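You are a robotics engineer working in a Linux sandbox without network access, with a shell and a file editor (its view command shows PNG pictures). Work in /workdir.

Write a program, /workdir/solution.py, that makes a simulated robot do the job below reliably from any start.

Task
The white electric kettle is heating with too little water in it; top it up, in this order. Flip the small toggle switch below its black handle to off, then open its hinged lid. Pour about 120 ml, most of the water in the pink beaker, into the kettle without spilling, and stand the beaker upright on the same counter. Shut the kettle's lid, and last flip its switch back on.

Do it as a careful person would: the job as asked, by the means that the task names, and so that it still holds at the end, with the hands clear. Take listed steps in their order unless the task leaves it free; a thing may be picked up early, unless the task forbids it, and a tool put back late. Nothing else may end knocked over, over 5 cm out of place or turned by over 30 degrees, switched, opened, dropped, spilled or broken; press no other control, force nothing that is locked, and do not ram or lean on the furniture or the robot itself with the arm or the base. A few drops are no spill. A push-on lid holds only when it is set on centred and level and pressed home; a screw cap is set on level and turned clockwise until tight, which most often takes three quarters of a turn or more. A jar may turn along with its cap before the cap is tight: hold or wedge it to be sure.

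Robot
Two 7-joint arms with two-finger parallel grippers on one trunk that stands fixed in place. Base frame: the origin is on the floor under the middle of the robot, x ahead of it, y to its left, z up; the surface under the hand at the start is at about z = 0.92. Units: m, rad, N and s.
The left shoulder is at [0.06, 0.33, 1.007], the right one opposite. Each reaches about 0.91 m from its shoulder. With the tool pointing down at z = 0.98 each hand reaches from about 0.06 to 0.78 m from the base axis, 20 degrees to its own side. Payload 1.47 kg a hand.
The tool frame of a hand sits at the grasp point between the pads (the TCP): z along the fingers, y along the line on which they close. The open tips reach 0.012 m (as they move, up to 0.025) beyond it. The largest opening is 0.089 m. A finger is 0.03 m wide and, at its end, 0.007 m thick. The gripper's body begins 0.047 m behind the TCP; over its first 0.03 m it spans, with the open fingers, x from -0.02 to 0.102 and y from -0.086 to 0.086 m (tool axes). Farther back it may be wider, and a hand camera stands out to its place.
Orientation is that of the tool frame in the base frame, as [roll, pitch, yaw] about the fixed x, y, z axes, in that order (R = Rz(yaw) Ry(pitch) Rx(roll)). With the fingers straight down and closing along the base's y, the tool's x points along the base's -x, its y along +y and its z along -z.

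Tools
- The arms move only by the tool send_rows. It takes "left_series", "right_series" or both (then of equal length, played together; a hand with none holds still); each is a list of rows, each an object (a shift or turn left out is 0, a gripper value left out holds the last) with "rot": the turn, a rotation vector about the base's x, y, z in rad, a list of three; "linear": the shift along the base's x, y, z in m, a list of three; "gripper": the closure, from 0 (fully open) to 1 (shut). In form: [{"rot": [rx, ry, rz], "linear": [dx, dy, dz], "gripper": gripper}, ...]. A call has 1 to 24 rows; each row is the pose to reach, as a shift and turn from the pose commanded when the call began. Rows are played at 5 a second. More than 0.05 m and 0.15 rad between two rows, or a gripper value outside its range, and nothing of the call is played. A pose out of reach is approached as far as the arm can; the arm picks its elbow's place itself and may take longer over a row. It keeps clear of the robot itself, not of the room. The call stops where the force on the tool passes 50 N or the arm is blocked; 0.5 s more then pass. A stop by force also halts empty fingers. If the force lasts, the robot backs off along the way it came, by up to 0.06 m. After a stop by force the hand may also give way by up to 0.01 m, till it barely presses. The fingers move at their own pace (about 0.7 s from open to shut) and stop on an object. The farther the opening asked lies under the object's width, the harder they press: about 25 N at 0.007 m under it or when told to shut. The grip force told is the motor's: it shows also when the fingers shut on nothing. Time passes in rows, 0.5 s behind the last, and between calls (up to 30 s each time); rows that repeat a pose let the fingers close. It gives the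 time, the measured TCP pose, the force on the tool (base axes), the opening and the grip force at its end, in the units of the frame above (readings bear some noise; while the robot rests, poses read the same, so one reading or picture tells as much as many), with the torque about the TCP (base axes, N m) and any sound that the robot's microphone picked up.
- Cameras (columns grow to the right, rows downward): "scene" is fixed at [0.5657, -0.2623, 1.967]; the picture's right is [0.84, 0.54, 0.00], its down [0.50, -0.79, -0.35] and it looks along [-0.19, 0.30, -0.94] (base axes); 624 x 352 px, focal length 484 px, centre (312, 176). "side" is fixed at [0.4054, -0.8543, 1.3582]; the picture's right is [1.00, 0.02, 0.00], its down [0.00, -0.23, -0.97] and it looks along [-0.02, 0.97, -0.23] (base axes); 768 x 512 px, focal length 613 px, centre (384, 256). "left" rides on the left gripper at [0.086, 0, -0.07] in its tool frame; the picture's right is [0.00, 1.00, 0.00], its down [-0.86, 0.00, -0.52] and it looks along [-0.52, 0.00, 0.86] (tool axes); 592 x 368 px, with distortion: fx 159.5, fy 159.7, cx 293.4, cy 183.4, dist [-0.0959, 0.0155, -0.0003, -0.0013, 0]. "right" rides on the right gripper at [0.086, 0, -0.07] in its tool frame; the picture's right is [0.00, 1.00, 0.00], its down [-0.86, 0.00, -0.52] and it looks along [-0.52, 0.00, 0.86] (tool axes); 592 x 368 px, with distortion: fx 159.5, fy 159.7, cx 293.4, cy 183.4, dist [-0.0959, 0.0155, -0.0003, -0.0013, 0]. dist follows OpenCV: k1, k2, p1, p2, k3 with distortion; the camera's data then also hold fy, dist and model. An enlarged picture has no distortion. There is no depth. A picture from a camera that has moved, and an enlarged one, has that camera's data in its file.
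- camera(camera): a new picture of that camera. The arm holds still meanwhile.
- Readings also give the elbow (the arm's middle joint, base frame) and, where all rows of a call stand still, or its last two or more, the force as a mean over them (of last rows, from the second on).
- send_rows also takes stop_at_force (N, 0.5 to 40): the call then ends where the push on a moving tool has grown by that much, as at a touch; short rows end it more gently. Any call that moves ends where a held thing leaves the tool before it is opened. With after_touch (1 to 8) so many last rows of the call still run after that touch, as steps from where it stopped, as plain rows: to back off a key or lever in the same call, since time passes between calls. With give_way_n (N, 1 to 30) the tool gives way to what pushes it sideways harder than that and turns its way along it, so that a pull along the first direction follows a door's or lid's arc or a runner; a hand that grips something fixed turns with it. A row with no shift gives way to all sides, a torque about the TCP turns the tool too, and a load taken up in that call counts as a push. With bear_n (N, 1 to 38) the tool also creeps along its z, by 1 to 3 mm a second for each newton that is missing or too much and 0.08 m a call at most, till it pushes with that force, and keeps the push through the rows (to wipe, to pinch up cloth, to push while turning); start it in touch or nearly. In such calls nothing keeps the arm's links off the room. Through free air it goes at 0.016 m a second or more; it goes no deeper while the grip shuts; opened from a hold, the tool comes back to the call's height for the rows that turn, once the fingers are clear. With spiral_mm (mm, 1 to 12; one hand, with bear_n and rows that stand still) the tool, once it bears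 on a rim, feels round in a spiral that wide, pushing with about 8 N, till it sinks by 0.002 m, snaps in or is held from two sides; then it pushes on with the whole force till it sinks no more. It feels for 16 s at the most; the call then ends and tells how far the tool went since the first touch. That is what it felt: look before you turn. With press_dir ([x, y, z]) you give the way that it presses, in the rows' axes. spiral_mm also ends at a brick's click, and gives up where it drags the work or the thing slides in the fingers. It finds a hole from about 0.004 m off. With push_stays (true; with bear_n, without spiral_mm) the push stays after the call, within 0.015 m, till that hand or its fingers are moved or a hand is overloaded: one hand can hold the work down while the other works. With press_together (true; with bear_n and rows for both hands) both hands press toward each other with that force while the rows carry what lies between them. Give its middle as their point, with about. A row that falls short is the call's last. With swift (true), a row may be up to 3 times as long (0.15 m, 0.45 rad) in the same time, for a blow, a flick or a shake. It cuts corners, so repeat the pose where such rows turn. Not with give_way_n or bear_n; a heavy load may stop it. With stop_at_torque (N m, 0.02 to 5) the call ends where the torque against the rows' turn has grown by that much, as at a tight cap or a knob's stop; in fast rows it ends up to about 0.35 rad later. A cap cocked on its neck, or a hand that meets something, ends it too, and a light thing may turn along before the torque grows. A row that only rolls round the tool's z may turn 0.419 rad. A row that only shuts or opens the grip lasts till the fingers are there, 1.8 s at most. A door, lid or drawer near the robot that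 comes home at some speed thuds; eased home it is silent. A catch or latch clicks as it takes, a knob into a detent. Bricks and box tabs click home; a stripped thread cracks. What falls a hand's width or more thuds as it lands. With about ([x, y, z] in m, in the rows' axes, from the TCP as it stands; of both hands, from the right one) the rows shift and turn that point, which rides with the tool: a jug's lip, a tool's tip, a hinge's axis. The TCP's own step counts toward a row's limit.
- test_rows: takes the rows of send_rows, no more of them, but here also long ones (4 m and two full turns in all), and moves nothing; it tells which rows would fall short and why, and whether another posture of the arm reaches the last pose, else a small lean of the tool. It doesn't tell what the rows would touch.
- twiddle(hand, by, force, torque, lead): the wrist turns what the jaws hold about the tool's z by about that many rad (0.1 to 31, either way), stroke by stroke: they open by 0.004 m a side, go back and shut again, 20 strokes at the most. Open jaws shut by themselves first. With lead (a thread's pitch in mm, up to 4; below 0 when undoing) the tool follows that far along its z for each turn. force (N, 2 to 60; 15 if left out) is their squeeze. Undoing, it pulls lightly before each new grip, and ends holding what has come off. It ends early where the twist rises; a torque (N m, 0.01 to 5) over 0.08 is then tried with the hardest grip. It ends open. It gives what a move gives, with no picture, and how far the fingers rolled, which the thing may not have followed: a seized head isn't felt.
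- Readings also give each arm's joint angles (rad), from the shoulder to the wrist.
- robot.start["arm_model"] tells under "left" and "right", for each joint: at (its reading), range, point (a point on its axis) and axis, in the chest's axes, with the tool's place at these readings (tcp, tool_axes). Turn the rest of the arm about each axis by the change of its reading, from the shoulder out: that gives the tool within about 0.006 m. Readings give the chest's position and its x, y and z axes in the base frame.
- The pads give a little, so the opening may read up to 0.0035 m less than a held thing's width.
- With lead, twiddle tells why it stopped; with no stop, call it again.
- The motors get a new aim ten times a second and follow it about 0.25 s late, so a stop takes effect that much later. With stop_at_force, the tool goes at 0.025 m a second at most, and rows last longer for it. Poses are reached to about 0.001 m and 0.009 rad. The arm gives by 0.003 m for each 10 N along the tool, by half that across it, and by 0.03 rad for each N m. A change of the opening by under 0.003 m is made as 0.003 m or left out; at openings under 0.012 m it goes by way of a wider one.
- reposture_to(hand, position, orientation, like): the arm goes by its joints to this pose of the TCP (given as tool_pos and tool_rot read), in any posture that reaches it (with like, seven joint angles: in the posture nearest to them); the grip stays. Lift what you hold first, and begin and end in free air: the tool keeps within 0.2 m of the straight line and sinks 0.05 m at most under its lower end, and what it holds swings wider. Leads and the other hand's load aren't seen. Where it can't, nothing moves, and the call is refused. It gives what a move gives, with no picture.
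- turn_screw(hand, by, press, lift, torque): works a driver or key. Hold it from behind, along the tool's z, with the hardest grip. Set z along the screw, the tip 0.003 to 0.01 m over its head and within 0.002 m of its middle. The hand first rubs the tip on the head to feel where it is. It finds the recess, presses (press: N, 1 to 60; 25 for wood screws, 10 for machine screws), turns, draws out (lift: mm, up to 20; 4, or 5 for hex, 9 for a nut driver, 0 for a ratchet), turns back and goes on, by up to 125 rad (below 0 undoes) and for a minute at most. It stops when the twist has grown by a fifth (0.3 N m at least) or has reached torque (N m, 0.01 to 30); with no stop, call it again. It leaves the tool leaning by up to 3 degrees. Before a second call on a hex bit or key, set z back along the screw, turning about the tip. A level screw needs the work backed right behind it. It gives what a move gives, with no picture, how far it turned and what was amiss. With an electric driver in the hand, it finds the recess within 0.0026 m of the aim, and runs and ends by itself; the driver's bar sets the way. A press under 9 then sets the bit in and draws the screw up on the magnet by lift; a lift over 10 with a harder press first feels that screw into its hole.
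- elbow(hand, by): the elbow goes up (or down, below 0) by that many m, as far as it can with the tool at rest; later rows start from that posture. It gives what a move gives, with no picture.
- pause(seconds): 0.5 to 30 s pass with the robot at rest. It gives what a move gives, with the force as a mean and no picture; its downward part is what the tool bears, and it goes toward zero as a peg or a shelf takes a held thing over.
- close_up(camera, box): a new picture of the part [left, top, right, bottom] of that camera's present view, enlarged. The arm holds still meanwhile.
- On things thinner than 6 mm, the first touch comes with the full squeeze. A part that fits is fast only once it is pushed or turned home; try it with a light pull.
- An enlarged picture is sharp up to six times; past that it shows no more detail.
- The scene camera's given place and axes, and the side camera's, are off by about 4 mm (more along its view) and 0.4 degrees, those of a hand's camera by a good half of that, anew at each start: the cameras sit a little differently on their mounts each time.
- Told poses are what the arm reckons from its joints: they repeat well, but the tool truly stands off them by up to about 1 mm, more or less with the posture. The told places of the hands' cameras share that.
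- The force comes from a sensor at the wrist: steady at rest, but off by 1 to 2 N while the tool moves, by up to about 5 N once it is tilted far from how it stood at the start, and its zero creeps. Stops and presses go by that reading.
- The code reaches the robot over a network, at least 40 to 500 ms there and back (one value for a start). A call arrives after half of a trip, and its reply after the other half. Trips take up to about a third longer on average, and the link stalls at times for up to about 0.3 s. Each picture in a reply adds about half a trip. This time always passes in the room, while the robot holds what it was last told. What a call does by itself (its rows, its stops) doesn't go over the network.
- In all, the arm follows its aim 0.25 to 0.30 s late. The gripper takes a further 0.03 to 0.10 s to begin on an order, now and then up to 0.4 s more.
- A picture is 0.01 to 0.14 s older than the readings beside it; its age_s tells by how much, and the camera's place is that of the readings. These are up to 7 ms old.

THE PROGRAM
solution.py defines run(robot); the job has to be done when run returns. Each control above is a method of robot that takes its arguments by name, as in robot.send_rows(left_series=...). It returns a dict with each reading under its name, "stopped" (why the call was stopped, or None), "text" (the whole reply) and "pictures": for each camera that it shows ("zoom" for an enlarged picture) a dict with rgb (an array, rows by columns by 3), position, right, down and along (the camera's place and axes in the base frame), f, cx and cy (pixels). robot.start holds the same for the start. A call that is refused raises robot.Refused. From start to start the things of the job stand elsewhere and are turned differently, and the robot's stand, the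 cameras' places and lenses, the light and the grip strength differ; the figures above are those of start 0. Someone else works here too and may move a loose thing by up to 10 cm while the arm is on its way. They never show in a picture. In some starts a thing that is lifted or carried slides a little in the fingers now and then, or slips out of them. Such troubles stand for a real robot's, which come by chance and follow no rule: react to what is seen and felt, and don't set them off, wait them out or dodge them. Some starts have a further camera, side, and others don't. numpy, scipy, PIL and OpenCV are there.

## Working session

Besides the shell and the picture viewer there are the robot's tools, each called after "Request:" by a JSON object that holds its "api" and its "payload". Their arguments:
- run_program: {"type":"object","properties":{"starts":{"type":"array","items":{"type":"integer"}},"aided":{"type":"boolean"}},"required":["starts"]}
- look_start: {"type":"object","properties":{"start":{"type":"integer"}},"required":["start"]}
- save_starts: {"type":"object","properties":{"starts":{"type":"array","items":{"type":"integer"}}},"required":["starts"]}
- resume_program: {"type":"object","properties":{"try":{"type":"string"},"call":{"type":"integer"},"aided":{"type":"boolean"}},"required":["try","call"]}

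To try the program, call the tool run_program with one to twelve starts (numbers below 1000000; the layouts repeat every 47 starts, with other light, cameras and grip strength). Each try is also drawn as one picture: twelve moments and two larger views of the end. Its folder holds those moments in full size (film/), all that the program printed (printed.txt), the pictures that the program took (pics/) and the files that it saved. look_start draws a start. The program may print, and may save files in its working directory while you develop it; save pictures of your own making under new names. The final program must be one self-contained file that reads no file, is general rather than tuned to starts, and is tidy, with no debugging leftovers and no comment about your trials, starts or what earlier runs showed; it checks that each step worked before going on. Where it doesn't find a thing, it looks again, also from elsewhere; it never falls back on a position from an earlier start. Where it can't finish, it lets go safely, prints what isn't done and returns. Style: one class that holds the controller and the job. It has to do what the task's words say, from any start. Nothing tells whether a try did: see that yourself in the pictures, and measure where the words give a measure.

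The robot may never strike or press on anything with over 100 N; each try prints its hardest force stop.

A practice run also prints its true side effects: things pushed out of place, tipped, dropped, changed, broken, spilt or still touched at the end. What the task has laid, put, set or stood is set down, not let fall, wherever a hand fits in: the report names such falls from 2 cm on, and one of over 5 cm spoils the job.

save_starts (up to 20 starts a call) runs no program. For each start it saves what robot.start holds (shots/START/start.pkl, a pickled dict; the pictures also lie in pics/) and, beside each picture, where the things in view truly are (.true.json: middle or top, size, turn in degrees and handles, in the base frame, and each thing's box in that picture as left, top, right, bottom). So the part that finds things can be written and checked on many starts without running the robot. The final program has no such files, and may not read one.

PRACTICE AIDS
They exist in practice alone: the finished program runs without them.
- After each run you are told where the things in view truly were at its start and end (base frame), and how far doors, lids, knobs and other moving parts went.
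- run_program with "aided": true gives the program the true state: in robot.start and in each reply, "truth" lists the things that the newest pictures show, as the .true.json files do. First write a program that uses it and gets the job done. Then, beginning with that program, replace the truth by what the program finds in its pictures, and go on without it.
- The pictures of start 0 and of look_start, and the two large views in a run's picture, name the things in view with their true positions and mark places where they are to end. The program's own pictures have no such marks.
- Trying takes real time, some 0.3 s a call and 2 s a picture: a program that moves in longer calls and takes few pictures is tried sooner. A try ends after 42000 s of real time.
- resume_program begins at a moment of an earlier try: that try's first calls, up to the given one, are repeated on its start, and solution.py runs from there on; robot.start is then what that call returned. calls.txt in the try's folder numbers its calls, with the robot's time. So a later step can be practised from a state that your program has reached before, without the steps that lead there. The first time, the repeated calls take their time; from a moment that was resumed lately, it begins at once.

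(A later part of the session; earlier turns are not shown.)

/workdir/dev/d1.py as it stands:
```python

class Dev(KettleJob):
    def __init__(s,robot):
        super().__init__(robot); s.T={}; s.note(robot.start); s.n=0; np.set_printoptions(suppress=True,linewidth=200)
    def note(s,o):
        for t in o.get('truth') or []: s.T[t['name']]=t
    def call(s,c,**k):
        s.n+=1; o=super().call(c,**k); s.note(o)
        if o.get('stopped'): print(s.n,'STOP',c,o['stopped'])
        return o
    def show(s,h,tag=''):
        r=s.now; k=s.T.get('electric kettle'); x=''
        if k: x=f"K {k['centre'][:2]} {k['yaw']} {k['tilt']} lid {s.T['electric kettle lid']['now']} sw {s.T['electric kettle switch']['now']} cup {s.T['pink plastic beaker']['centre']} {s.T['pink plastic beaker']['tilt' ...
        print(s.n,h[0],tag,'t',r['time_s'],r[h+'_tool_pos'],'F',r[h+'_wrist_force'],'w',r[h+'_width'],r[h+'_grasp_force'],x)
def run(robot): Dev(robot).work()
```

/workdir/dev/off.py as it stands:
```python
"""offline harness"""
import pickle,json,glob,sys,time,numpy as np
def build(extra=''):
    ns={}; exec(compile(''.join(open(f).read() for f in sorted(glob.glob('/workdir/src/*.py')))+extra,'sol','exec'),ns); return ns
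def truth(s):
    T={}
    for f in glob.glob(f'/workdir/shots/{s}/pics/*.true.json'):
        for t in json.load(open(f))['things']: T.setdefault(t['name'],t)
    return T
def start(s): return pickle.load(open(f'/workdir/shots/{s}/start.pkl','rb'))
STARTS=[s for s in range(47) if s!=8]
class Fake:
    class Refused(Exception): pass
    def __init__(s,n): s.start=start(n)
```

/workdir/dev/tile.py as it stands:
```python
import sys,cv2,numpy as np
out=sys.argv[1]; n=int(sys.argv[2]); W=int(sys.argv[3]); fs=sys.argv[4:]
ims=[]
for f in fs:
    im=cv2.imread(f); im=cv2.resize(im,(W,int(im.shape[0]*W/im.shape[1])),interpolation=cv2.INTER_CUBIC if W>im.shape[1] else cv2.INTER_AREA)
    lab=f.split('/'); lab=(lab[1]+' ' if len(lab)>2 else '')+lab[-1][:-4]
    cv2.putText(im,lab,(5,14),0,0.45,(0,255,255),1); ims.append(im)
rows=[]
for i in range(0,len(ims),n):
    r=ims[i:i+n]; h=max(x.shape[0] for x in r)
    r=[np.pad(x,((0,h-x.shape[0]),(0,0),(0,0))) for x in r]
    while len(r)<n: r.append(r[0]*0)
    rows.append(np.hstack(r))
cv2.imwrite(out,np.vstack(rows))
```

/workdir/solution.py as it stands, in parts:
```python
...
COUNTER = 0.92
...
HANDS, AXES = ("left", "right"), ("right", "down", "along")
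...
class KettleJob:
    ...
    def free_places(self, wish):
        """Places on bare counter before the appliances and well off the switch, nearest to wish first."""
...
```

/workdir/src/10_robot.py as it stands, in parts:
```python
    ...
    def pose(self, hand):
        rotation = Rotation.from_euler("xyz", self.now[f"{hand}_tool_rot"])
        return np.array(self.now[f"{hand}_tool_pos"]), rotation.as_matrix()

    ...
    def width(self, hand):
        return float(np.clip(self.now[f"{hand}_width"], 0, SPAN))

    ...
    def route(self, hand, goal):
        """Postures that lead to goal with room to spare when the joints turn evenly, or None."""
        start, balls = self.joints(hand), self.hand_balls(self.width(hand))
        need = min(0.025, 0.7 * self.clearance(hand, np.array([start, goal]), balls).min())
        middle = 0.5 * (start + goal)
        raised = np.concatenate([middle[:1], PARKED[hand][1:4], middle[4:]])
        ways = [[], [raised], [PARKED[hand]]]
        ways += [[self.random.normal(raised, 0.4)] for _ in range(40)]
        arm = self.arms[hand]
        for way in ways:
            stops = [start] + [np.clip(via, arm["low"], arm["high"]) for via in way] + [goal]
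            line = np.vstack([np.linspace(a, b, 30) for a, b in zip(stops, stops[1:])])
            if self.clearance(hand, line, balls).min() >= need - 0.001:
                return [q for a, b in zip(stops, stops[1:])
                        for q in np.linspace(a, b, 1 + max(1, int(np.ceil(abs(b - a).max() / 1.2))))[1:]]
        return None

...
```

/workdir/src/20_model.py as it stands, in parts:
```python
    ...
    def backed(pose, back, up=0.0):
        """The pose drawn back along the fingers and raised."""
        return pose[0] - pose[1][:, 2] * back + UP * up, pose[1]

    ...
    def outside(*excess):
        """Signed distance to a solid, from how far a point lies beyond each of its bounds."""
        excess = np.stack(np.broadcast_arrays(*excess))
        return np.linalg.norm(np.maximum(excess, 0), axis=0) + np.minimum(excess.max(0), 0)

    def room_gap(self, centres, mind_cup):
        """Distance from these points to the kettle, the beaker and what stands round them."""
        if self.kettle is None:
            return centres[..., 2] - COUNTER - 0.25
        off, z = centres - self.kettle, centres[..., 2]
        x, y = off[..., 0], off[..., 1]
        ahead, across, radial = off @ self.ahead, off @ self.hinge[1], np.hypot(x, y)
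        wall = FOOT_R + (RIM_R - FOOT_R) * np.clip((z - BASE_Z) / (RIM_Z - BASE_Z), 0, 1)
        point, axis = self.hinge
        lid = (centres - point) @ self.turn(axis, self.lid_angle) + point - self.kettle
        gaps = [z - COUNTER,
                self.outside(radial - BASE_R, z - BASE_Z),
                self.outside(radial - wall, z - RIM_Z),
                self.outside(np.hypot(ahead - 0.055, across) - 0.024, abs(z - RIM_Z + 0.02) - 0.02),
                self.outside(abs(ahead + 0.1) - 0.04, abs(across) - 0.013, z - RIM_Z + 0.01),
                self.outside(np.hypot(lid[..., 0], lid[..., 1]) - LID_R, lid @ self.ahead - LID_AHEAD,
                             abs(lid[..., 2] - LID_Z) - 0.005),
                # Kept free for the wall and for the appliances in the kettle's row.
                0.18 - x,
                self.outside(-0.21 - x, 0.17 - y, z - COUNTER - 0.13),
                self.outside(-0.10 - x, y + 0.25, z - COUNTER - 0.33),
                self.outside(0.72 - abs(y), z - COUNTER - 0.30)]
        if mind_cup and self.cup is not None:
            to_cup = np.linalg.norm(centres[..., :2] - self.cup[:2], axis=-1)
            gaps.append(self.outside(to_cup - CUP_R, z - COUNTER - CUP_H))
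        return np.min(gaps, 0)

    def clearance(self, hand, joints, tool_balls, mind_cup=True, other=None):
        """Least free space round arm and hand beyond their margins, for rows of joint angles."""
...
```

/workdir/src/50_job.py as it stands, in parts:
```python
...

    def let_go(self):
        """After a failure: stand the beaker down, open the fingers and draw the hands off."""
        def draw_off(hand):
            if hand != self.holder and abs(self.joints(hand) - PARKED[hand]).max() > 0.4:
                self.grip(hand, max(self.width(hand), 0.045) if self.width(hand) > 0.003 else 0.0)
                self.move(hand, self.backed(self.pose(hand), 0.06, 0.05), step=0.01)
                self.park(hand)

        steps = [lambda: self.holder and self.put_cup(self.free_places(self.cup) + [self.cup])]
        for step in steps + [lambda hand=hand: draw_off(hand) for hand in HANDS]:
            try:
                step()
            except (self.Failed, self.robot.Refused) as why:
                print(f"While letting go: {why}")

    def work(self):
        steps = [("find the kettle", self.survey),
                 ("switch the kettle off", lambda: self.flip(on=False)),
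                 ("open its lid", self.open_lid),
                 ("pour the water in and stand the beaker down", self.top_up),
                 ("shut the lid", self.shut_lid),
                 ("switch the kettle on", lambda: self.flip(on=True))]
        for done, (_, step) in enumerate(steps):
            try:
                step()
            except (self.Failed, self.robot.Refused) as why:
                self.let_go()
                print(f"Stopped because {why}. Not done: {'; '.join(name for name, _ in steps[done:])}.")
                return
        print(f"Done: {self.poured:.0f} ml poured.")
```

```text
10 [-0.2 -0.3] 4 [-0.22 -0.3 ] [-0.22 -0.23] sw left (np.float64(0.76), array([ 0., 38.])) pour (np.float64(0.81), array([-74.,  25., -75., -45.])) 0.3 1.1
11 [-0.33 -0.14] 4 [-0.3  -0.13] [-0.22 -0.23] sw left (np.float64(1.21), array([14., 30.])) pour (np.float64(1.52), array([-15.,  30., -75., -60.])) 0.3 0.4
12 [-0.28 -0.2 ] 4 [-0.28 -0.2 ] [-0.22 -0.23] sw left (np.float64(0.76), array([ 0., 38.])) pour (np.float64(1.05), array([-35.,  30., -75., -60.])) 0.3 1.1
13 [-0.27 -0.22] 4 [-0.27 -0.22] [-0.22 -0.23] sw left (np.float64(0.76), array([ 0., 38.])) pour (np.float64(1.21), array([-13.,  30., -75., -60.])) 0.3 0.9
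14 [-0.32 -0.25] 4 [-0.3  -0.25] [-0.22 -0.23] sw left (np.float64(0.76), array([ 0., 38.])) pour (np.float64(0.87), array([-41.,  30., -75., -60.])) 0.3 1.2
15 [-0.27 -0.33] 4 [-0.27 -0.32] [-0.23 -0.22] sw left (np.float64(0.76), array([ 0., 38.])) pour (np.float64(0.95), array([-74.,  30., -60., -75.])) 0.2 0.9
16 [-0.24 -0.18] 4 [-0.25 -0.2 ] [-0.22 -0.23] sw right (np.float64(1.82), array([-28.,  30.])) pour (np.float64(0.98), array([-24.,  30., -75., -60.])) 0.2 1.1
17 [-0.29 -0.09] 4 [-0.3  -0.11] [-0.22 -0.23] sw left (np.float64(1.43), array([14., 38.])) pour (np.float64(2.51), array([ -8.,  25., -60., -45.])) 0.3 0.3
18 [-0.17 -0.28] 4 [-0.22 -0.28] [-0.22 -0.23] sw left (np.float64(0.76), array([ 0., 38.])) pour (np.float64(0.74), array([-74.,  30., -75., -60.])) 0.3 1.1
19 [-0.22 -0.13] 4 [-0.28 -0.16] [-0.22 -0.23] sw left None pour (np.float64(0.95), array([ -6.,  30., -75., -60.])) 0.3 0.9
20 [-0.28 -0.3 ] 4 [-0.28 -0.3 ] [-0.22 -0.23] sw left (np.float64(0.76), array([ 0., 38.])) pour (np.float64(0.8), array([-80.,  25., -75., -45.])) 0.2 1.0
21 [-0.19 -0.12] 4 [-0.27 -0.18] [-0.22 -0.23] sw left None pour (np.float64(0.92), array([ -3.,  30., -75., -60.])) 0.2 1.1
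22 [-0.19 -0.25] 4 [-0.22 -0.25] [-0.22 -0.23] sw left (np.float64(0.76), array([ 0., 38.])) pour (np.float64(0.8), array([-69.,  25., -75., -45.])) 0.3 1.2
23 [-0.2  -0.25] 4 [-0.22 -0.24] [-0.22 -0.23] sw left (np.float64(0.76), array([ 0., 38.])) pour (np.float64(0.8), array([-69.,  25., -75., -45.])) 0.3 1.3
24 [-0.26 -0.19] 4 [-0.26 -0.19] [-0.22 -0.23] sw left (np.float64(1.44), array([-14.,  38.])) pour (np.float64(0.82), array([-69.,  25., -75., -45.])) 0.2 1.1
25 [-0.21 -0.18] 4 [-0.24 -0.21] [-0.22 -0.23] sw left (np.float64(1.99), array([-28.,  38.])) pour (np.float64(0.8), array([-65.,  25., -75., -45.])) 0.3 1.1
26 [-0.29 -0.2 ] 4 [-0.29 -0.2 ] [-0.22 -0.23] sw left (np.float64(0.77), array([ 0., 38.])) pour (np.float64(0.8), array([-75.,  25., -75., -45.])) 0.2 1.1
27 [-0.19 -0.29] 4 [-0.22 -0.28] [-0.22 -0.23] sw left (np.float64(0.76), array([ 0., 38.])) pour (np.float64(0.78), array([-70.,  30., -75., -60.])) 0.2 1.3
28 [-0.19 -0.34] 4 [-0.22 -0.34] [-0.22 -0.23] sw left (np.float64(0.75), array([ 0., 38.])) pour (np.float64(0.62), array([-75.,  25., -75., -45.])) 0.2 1.4
29 [-0.29 -0.36] 4 [-0.28 -0.36] [-0.22 -0.23] sw left (np.float64(0.76), array([ 0., 38.])) pour (np.float64(0.71), array([-85.,  25., -75., -45.])) 0.3 1.3
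30 [-0.2  -0.14] 4 [-0.27 -0.18] [-0.22 -0.23] sw left None pour (np.float64(0.8), array([-68.,  25., -75., -45.])) 0.3 1.3
31 [-0.27 -0.19] 4 [-0.27 -0.19] [-0.22 -0.23] sw left (np.float64(1.44), array([-14.,  38.])) pour (np.float64(1.11), array([-34.,  30., -75., -60.])) 0.3 1.1
32 [-0.22 -0.29] 4 [-0.22 -0.29] [-0.22 -0.23] sw left (np.float64(0.76), array([ 0., 38.])) pour (np.float64(0.77), array([-78.,  30., -75., -60.])) 0.3 1.3
33 [-0.32 -0.16] 4 [-0.3  -0.16] [-0.22 -0.23] sw left (np.float64(1.18), array([14., 30.])) pour (np.float64(2.52), array([-13.,  25., -60., -45.])) 0.3 0.4
34 [-0.29 -0.12] 4 [-0.3  -0.13] [-0.22 -0.23] sw left (np.float64(1.7), array([28., 30.])) pour (np.float64(1.43), array([-11.,  30., -75., -60.])) 0.3 0.5
35 [-0.32 -0.18] 4 [-0.3  -0.18] [-0.22 -0.23] sw left (np.float64(1.18), array([-14.,  30.])) pour (np.float64(0.99), array([-21.,  30., -75., -60.])) 0.3 1.2
36 [-0.19 -0.32] 4 [-0.22 -0.32] [-0.22 -0.23] sw left (np.float64(0.76), array([ 0., 38.])) pour (np.float64(0.77), array([-75.,  30., -75., -60.])) 0.3 1.2
37 [-0.25 -0.33] 4 [-0.24 -0.33] [-0.22 -0.23] sw left (np.float64(0.76), array([ 0., 38.])) pour (np.float64(0.73), array([-59.,  30., -75., -60.])) 0.3 1.2
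38 [-0.32 -0.11] 4 [-0.3  -0.11] [-0.22 -0.23] sw right (np.float64(1.16), array([ 0., 38.])) pour None 0.3 0.3
39 [-0.26 -0.33] 4 [-0.26 -0.32] [-0.22 -0.23] sw left (np.float64(0.75), array([ 0., 38.])) pour (np.float64(0.73), array([-79.,  25., -75., -45.])) 0.2 1.2
40 [-0.28 -0.1 ] 4 [-0.3  -0.11] [-0.22 -0.23] sw left (np.float64(1.43), array([14., 38.])) pour (np.float64(1.23), array([-12.,  30., -75., -60.])) 0.3 0.6
41 [-0.29 -0.31] 4 [-0.28 -0.31] [-0.23 -0.22] sw left (np.float64(0.76), array([ 0., 38.])) pour (np.float64(0.91), array([-34.,  25., -60., -60.])) 0.2 0.9
42 [-0.24 -0.34] 4 [-0.24 -0.34] [-0.22 -0.23] sw left (np.float64(0.76), array([ 0., 38.])) pour (np.float64(0.73), array([-81.,  30., -75., -60.])) 0.3 1.2
43 [-0.3  -0.32] 4 [-0.3  -0.32] [-0.22 -0.23] sw left (np.float64(1.19), array([-14.,  30.])) pour (np.float64(0.69), array([-85.,  25., -75., -45.])) 0.2 0.8
44 [-0.23 -0.37] 4 [-0.23 -0.37] [-0.22 -0.23] sw left (np.float64(0.76), array([ 0., 38.])) pour (np.float64(0.65), array([-42.,  30., -75., -60.])) 0.2 1.1
45 [-0.33 -0.15] 4 [-0.3  -0.15] [-0.22 -0.23] sw left (np.float64(1.62), array([14., 30.])) pour (np.float64(1.08), array([-20.,  30., -75., -60.])) 0.2 0.7
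46 [-0.31 -0.22] 4 [-0.3  -0.22] [-0.22 -0.23] sw left (np.float64(0.76), array([ 0., 38.])) pour (np.float64(1.06), array([-39.,  30., -75., -60.])) 0.2 1.0
```

View /workdir/dev/m.png

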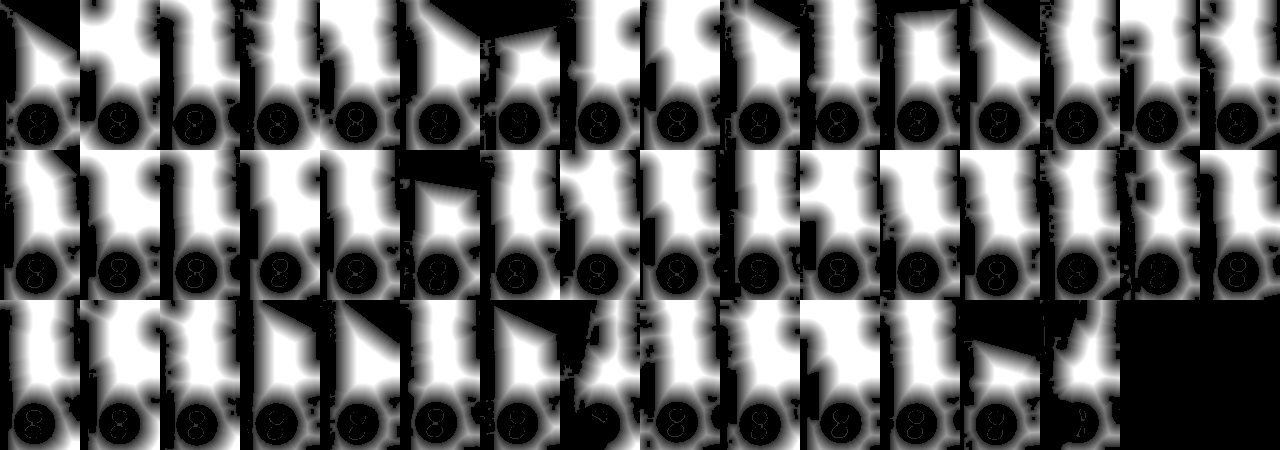

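Request:
{"api": "run_program", "payload": {"starts": [0], "aided": true}}

```text
start 0: the program ran to its end; ended at 6 s after 4 calls; force stops 0; side effects: none; picture: runs/013_start0/film.png
truly, at the start (base frame, m): electric kettle switch middle [0.564, 0.013, 0.949], turned to 14.0 degrees (shut 0.0, open 14.0); electric kettle lid middle [0.661, 0.065, 1.135], turned to -0.0 degrees (shut 0.0, open 82.0); pink plastic beaker middle [0.362, -0.225, 0.968], turned -80.0 degrees; electric kettle middle [0.66, 0.037, 1.034], turned -90.0 degrees; street counter top [0.4, 0.2, 0.92], turned 90.0 degrees; bread roll middle [0.396, 0.168, 0.944]; bread roll middle [0.401, 0.095, 0.944]; enamel plate middle [0.4, 0.13, 0.929], turned 90.0 degrees
truly, at the end (base frame, m): electric kettle switch middle [0.564, 0.013, 0.949], turned to 14.0 degrees (shut 0.0, open 14.0); electric kettle lid middle [0.661, 0.065, 1.135], turned to -0.0 degrees (shut 0.0, open 82.0); pink plastic beaker middle [0.362, -0.225, 0.968], turned -80.0 degrees; electric kettle middle [0.66, 0.037, 1.034], turned -90.0 degrees; street counter top [0.4, 0.2, 0.92], turned 90.0 degrees; bread roll middle [0.396, 0.168, 0.944]; bread roll middle [0.401, 0.095, 0.944]; enamel plate middle [0.4, 0.13, 0.929], turned 90.0 degrees
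truly, parts that move: electric kettle switch turns from 0 (shut) to 14 (open) degrees: 14 at the start, 14 to 14 on the way, 14 at the end; electric kettle lid turns from 0 (shut) to 82 (open) degrees: -0 at the start, -0 to -0 on the way, -0 at the end
While letting go: the left hand did not get where it was sent (None)
While letting go: the right hand did not get where it was sent (None)
Stopped because the left arm can't get out of the way. Not done: find the kettle; switch the kettle off; open its lid; pour the water in and stand the beaker down; shut the lid; switch the kettle on.
```

```bash
cd /workdir; cat > dev/ed.py <<'E'
def edit(f,*pairs):
    s=open(f).read()
    for a,b in pairs:
        assert a in s,(f,a)
        s=s.replace(a,b,1)
    open(f,'w').write(s)
def cut(f,a,b,new):
    s=open(f).read(); i=s.index(a); k=s.index(b,i) if b else len(s)
    open(f,'w').write(s[:i]+new+s[k:])
E
python - <<'E'
import sys; sys.path.insert(0,'dev')
from ed import *
edit('src/20_model.py',('return centres[..., 2] - COUNTER - 0.25','return self.outside(0.4 - centres[..., 0], centres[..., 2] - COUNTER - 0.25)'))
edit('src/10_robot.py',('''        need = min(0.025, 0.7 * self.clearance(hand, np.array([start, goal]), balls).min())
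''','''        at_ends = self.clearance(hand, np.array([start, goal]), balls).min()
        need = min(0.025, 0.7 * at_ends, at_ends)
'''))
cut('src/50_job.py','    def let_go','    def work','''    def let_go(self):
        """After a failure: stand the beaker down, open the fingers and draw the hands off."""
        def attempt(step, *arguments):
            try:
                step(*arguments)
            except (self.Failed, self.robot.Refused) as why:
                print(f"While letting go: {why}.")

        if self.holder:
            attempt(self.put_cup, self.free_places(self.cup) + [self.cup])
        for hand in HANDS:
            if hand != self.holder:
                if 0.003 < self.width(hand) < 0.04:
                    attempt(self.grip, hand, 0.045)
                if self.pose(hand)[0][2] < COUNTER + 0.33:
                    attempt(self.move, hand, self.backed(self.pose(hand), 0.06, 0.05))
                attempt(self.park, hand)

''')
E
cat > dev/v7.py <<'E'
import sys; sys.path.insert(0,'dev')
from off import *
ns=build(); J=ns['KettleJob']; P=ns['PARKED']; out=[]
for s in range(50):
    if s==8: continue
    j=J(Fake(s)); o=''
    for h in('left','right'):
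        r=j.route(h,P[h]); o+=str(len(r)) if r else 'X'; j.now[h+'_joint angles']=P[h]
    out.append(o)
print(*out)
E
python dev/v7.py; cat src/*.py dev/d1.py > solution.py
```

```text
32 32 23 33 33 33 32 33 32 32 33 32 32 33 23 32 33 33 33 33 32 33 32 33 33 23 33 23 23 23 32 33 32 33 33 33 33 32 22 23 23 33 23 33 23 33 32 33 33
```

Request:
{"api": "run_program", "payload": {"starts": [0], "aided": true}}

```text
start 0: the program ran to its end; ended at 174 s after 99 calls; force stops 0; side effects: spilled 100 ml or g; something was spilt; picture: runs/014_start0/film.png
truly, at the start (base frame, m): electric kettle switch middle [0.564, 0.013, 0.949], turned to 14.0 degrees (shut 0.0, open 14.0); electric kettle lid middle [0.661, 0.065, 1.135], turned to -0.0 degrees (shut 0.0, open 82.0); pink plastic beaker middle [0.362, -0.225, 0.968], turned -80.0 degrees; electric kettle middle [0.66, 0.037, 1.034], turned -90.0 degrees; street counter top [0.4, 0.2, 0.92], turned 90.0 degrees; bread roll middle [0.396, 0.168, 0.944]; bread roll middle [0.401, 0.095, 0.944]; enamel plate middle [0.4, 0.13, 0.929], turned 90.0 degrees
truly, at the end (base frame, m): electric kettle switch middle [0.565, 0.012, 0.949], turned to 14.0 degrees (shut 0.0, open 14.0); electric kettle lid middle [0.661, 0.064, 1.135], turned to -0.0 degrees (shut 0.0, open 82.0); pink plastic beaker middle [0.365, -0.228, 0.968], turned -80.0 degrees; electric kettle middle [0.66, 0.036, 1.034], turned -90.0 degrees; street counter top [0.4, 0.2, 0.92], turned 90.0 degrees
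truly, parts that move: electric kettle switch turns from 0 (shut) to 14 (open) degrees: 14 at the start, -0 to 14 on the way, 14 at the end; electric kettle lid turns from 0 (shut) to 82 (open) degrees: -0 at the start, -0 to -0 on the way, -0 at the end; lowest louvre of the street window turns from 0 (shut) to 70 (open) degrees: 35 at the start, 35 to 35 on the way, 35 at the end; second louvre of the street window turns from 0 (shut) to 70 (open) degrees: 35 at the start, 35 to 35 on the way, 35 at the end; sandwich press switch turns from -7 (shut) to 7 (open) degrees: -7 at the start, -7 to -7 on the way, -7 at the end; third street counter drawer slides from 0 (shut) to 370 (open) mm: 0 at the start, 0 to 0 on the way, 0 at the end; coffee maker switch turns from 0 (shut) to 44 (open) degrees: -0 at the start, -0 to -0 on the way, -0 at the end; sandwich press lid turns from 0 (shut) to 100 (open) degrees: -0 at the start, -0 to -0 on the way, -0 at the end
.0 0 lid -0.0 sw 14.0 cup [0.362, -0.225, 0.968] 0
28 l flipped t 43.7 [0.5569, 0.0081, 0.9693] F [0.9, 1.1, -4.2] w 0.0259 25.3 K [0.66, 0.036] -90.0 0 lid -0.0 sw -0.0 cup [0.362, -0.225, 0.968] 0
DBG read [ 0.6605  0.0692 -0.0051  1.5775] [0.88 0.71 0.69] stands 0.2 glow 83 0.04
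47 l pinched t 72.1 [0.3627, -0.2157, 0.9817] F [-1.5, 1.2, -0.2] w 0.0677 25.2 K [0.66, 0.036] -90.0 0 lid -0.0 sw 0.0 cup [0.363, -0.226, 0.968] 0
DBG held [ 0.0294 -0.0002 -0.0075] [ 0.879  0.001 -0.478] 153.75079469307477 0.06892996585271709
DBG pour [-81.20425476 -74.61325349 -60.        ] (np.float64(0.7580821141901345), np.float64(0.01229966051067167))
DBG held [ 0.0292 -0.001  -0.0074] [ 0.877  0.001 -0.48 ] 153.75079469307477 0.08299927969615149
DBG held [ 0.0292 -0.0008 -0.0074] [ 0.892 -0.005 -0.453] 153.0401644843514 0.041827898308754774
57 l poured t 95.8 [0.6898, 0.1185, 1.2154] F [-1.3, 2.0, -0.3] w 0.0677 23.5 K [0.66, 0.036] -90.0 0 lid -0.0 sw 0.0 cup [0.692, 0.111, 1.201] 1
DBG held [ 0.0291 -0.0011 -0.0073] [ 0.89  -0.002 -0.456] 35.527763552308656 0.06582085965676888
DBG poured 153.0401644843514 35.527763552308656 117.51240093204275
DBG held [ 0.0326  0.0001 -0.0053] [ 0.911  0.003 -0.413] 34.393557126384906 0.05826143067046276
64 STOP send_rows stopped in row 14 (left hand): the force on the tool changed by as much as was asked; the commanded pose now lies on the row's line, as far along as the tool got
64 l stood t 111.2 [0.365, -0.2175, 0.9784] F [-1.4, 1.3, 0.9] w 0.0668 21.8 K [0.66, 0.036] -90.0 0 lid -0.0 sw 0.0 cup [0.365, -0.228, 0.968] 0
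74 r felt t 132.2 [0.6502, -0.0152, 1.2133] F [0.3, 0.1, 0.1] w 0.0452 0.0 K [0.66, 0.036] -90.0 0 lid -0.0 sw 0.0 cup [0.365, -0.228, 0.968] 0
75 r pinched t 134.0 [0.6501, -0.0151, 1.2133] F [0.2, 0.0, 0.1] w 0.0131 0.0 K [0.66, 0.036] -90.0 0 lid -0.0 sw 0.0 cup [0.365, -0.228, 0.968] 0
DBG read [0.6598 0.0696 0.0002 1.5865] [0.66 0.88 0.59 0.38 0.39] stands 0.2 glow 120 0.27
88 l felt t 154.3 [0.5569, 0.0079, 0.968] F [0.3, 0.5, -0.7] w 0.0452 0.0 K [0.66, 0.036] -90.0 0 lid -0.0 sw 0.0 cup [0.365, -0.228, 0.968] 0
89 l pinched t 156.2 [0.5567, 0.0079, 0.9682] F [0.0, 1.6, -0.5] w 0.0259 25.3 K [0.66, 0.036] -90.0 0 lid -0.0 sw 0.1 cup [0.365, -0.228, 0.968] 0
90 l flipped t 158.9 [0.5554, 0.0074, 0.9559] F [0.6, 1.7, 0.6] w 0.0259 25.4 K [0.66, 0.036] -90.0 0 lid -0.0 sw 14.0 cup [0.365, -0.228, 0.968] 0
DBG read [ 0.6596  0.0684 -0.0009  1.5725] [0.89 0.66 0.39] stands 0.22 glow 259 0.67
Done: 118 ml poured.
```

```bash
cd /workdir; head -c 1500 runs/014_start0/printed.txt; ls runs/014_start0/pics/*zoom.png | tr '\n' ' '; python dev/tile.py dev/m.png 4 480 $(ls runs/014_start0/pics/*zoom*.png)
```

```text
DBG read [ 0.6585  0.068  -0.0014  1.5713] [0.74 0.91 0.74 0.45 0.51] stands 0.09 glow 259 0.74
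DBG read [ 0.6599  0.0683 -0.0029  1.5733] [0.69 0.91 0.7  0.43 0.54] stands 0.11 glow 261 0.86
DBG read [0.6611 0.0704 0.0051 1.5803] [0.67 0.88 0.79 0.49 0.52] stands 0.1 glow 258 0.81
DBG read [0.659  0.0695 0.0044 1.5853] [0.6  0.92 0.73 0.46 0.43] stands 0.15 glow 259 0.7
DBG measured [ 0.6602  0.0689  0.0021 -0.0009 -0.0009 -0.003   0.0014  0.0034] 90.38674651171331
26 l felt t 39.2 [0.5554, 0.007, 0.9569] F [0.0, 0.6, -0.5] w 0.0448 0.1 K [0.66, 0.037] -90.0 0 lid -0.0 sw 14.0 cup [0.362, -0.225, 0.968] 0
27 l pinched t 41.0 [0.5552, 0.0076, 0.957] F [-1.4, 1.7, 0.1] w 0.0259 25.4 K [0.66, 0.036] -90.0 0 lid -0.0 sw 14.0 cup [0.362, -0.225, 0.968] 0
28 l flipped t 43.7 [0.5569, 0.0081, 0.9693] F [0.9, 1.1, -4.2] w 0.0259 25.3 K [0.66, 0.036] -90.0 0 lid -0.0 sw -0.0 cup [0.362, -0.225, 0.968] 0
DBG read [ 0.6605  0.0692 -0.0051  1.5775] [0.88 0.71 0.69] stands 0.2 glow 83 0.04
47 l pinched t 72.1 [0.3627, -0.2157, 0.9817] F [-1.5, 1.2, -0.2] w 0.0677 25.2 K [0.66, 0.036] -90.0 0 lid -0.0 sw 0.0 cup [0.363, -0.226, 0.968] 0
DBG held [ 0.0294 -0.0002 -0.0075] [ 0.879  0.001 -0.478] 153.75079469307477 0.06892996585271709
DBG pour [-81.20425476 -74.61325349 -60.        ] (np.float64(0.7580821141901345), np.float64(0.01229966051067167))
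DBG held [ 0.0292 -0.001  -0.0074] [ 0.877  0.001 -0.48 ] 153.75079469307477 0.08299927969615149
DBG held [ 0.0292 -0.0008 -0.0074] [ 0.892 -0.00runs/014_start0/pics/009_zoom.png runs/014_start0/pics/011_zoom.png runs/014_start0/pics/017_zoom.png runs/014_start0/pics/020_zoom.png runs/014_start0/pics/042_zoom.png runs/014_start0/pics/049_zoom.png runs/014_start0/pics/051_zoom.png runs/014_start0/pics/054_zoom.png runs/014_start0/pics/058_zoom.png runs/014_start0/pics/062_zoom.png runs/014_start0/pics/064_zoom.png runs/014_start0/pics/070_zoom.png runs/014_start0/pics/076_zoom.png runs/014_start0/pics/098_zoom.png runs/014_start0/pics/119_zoom.png 
```

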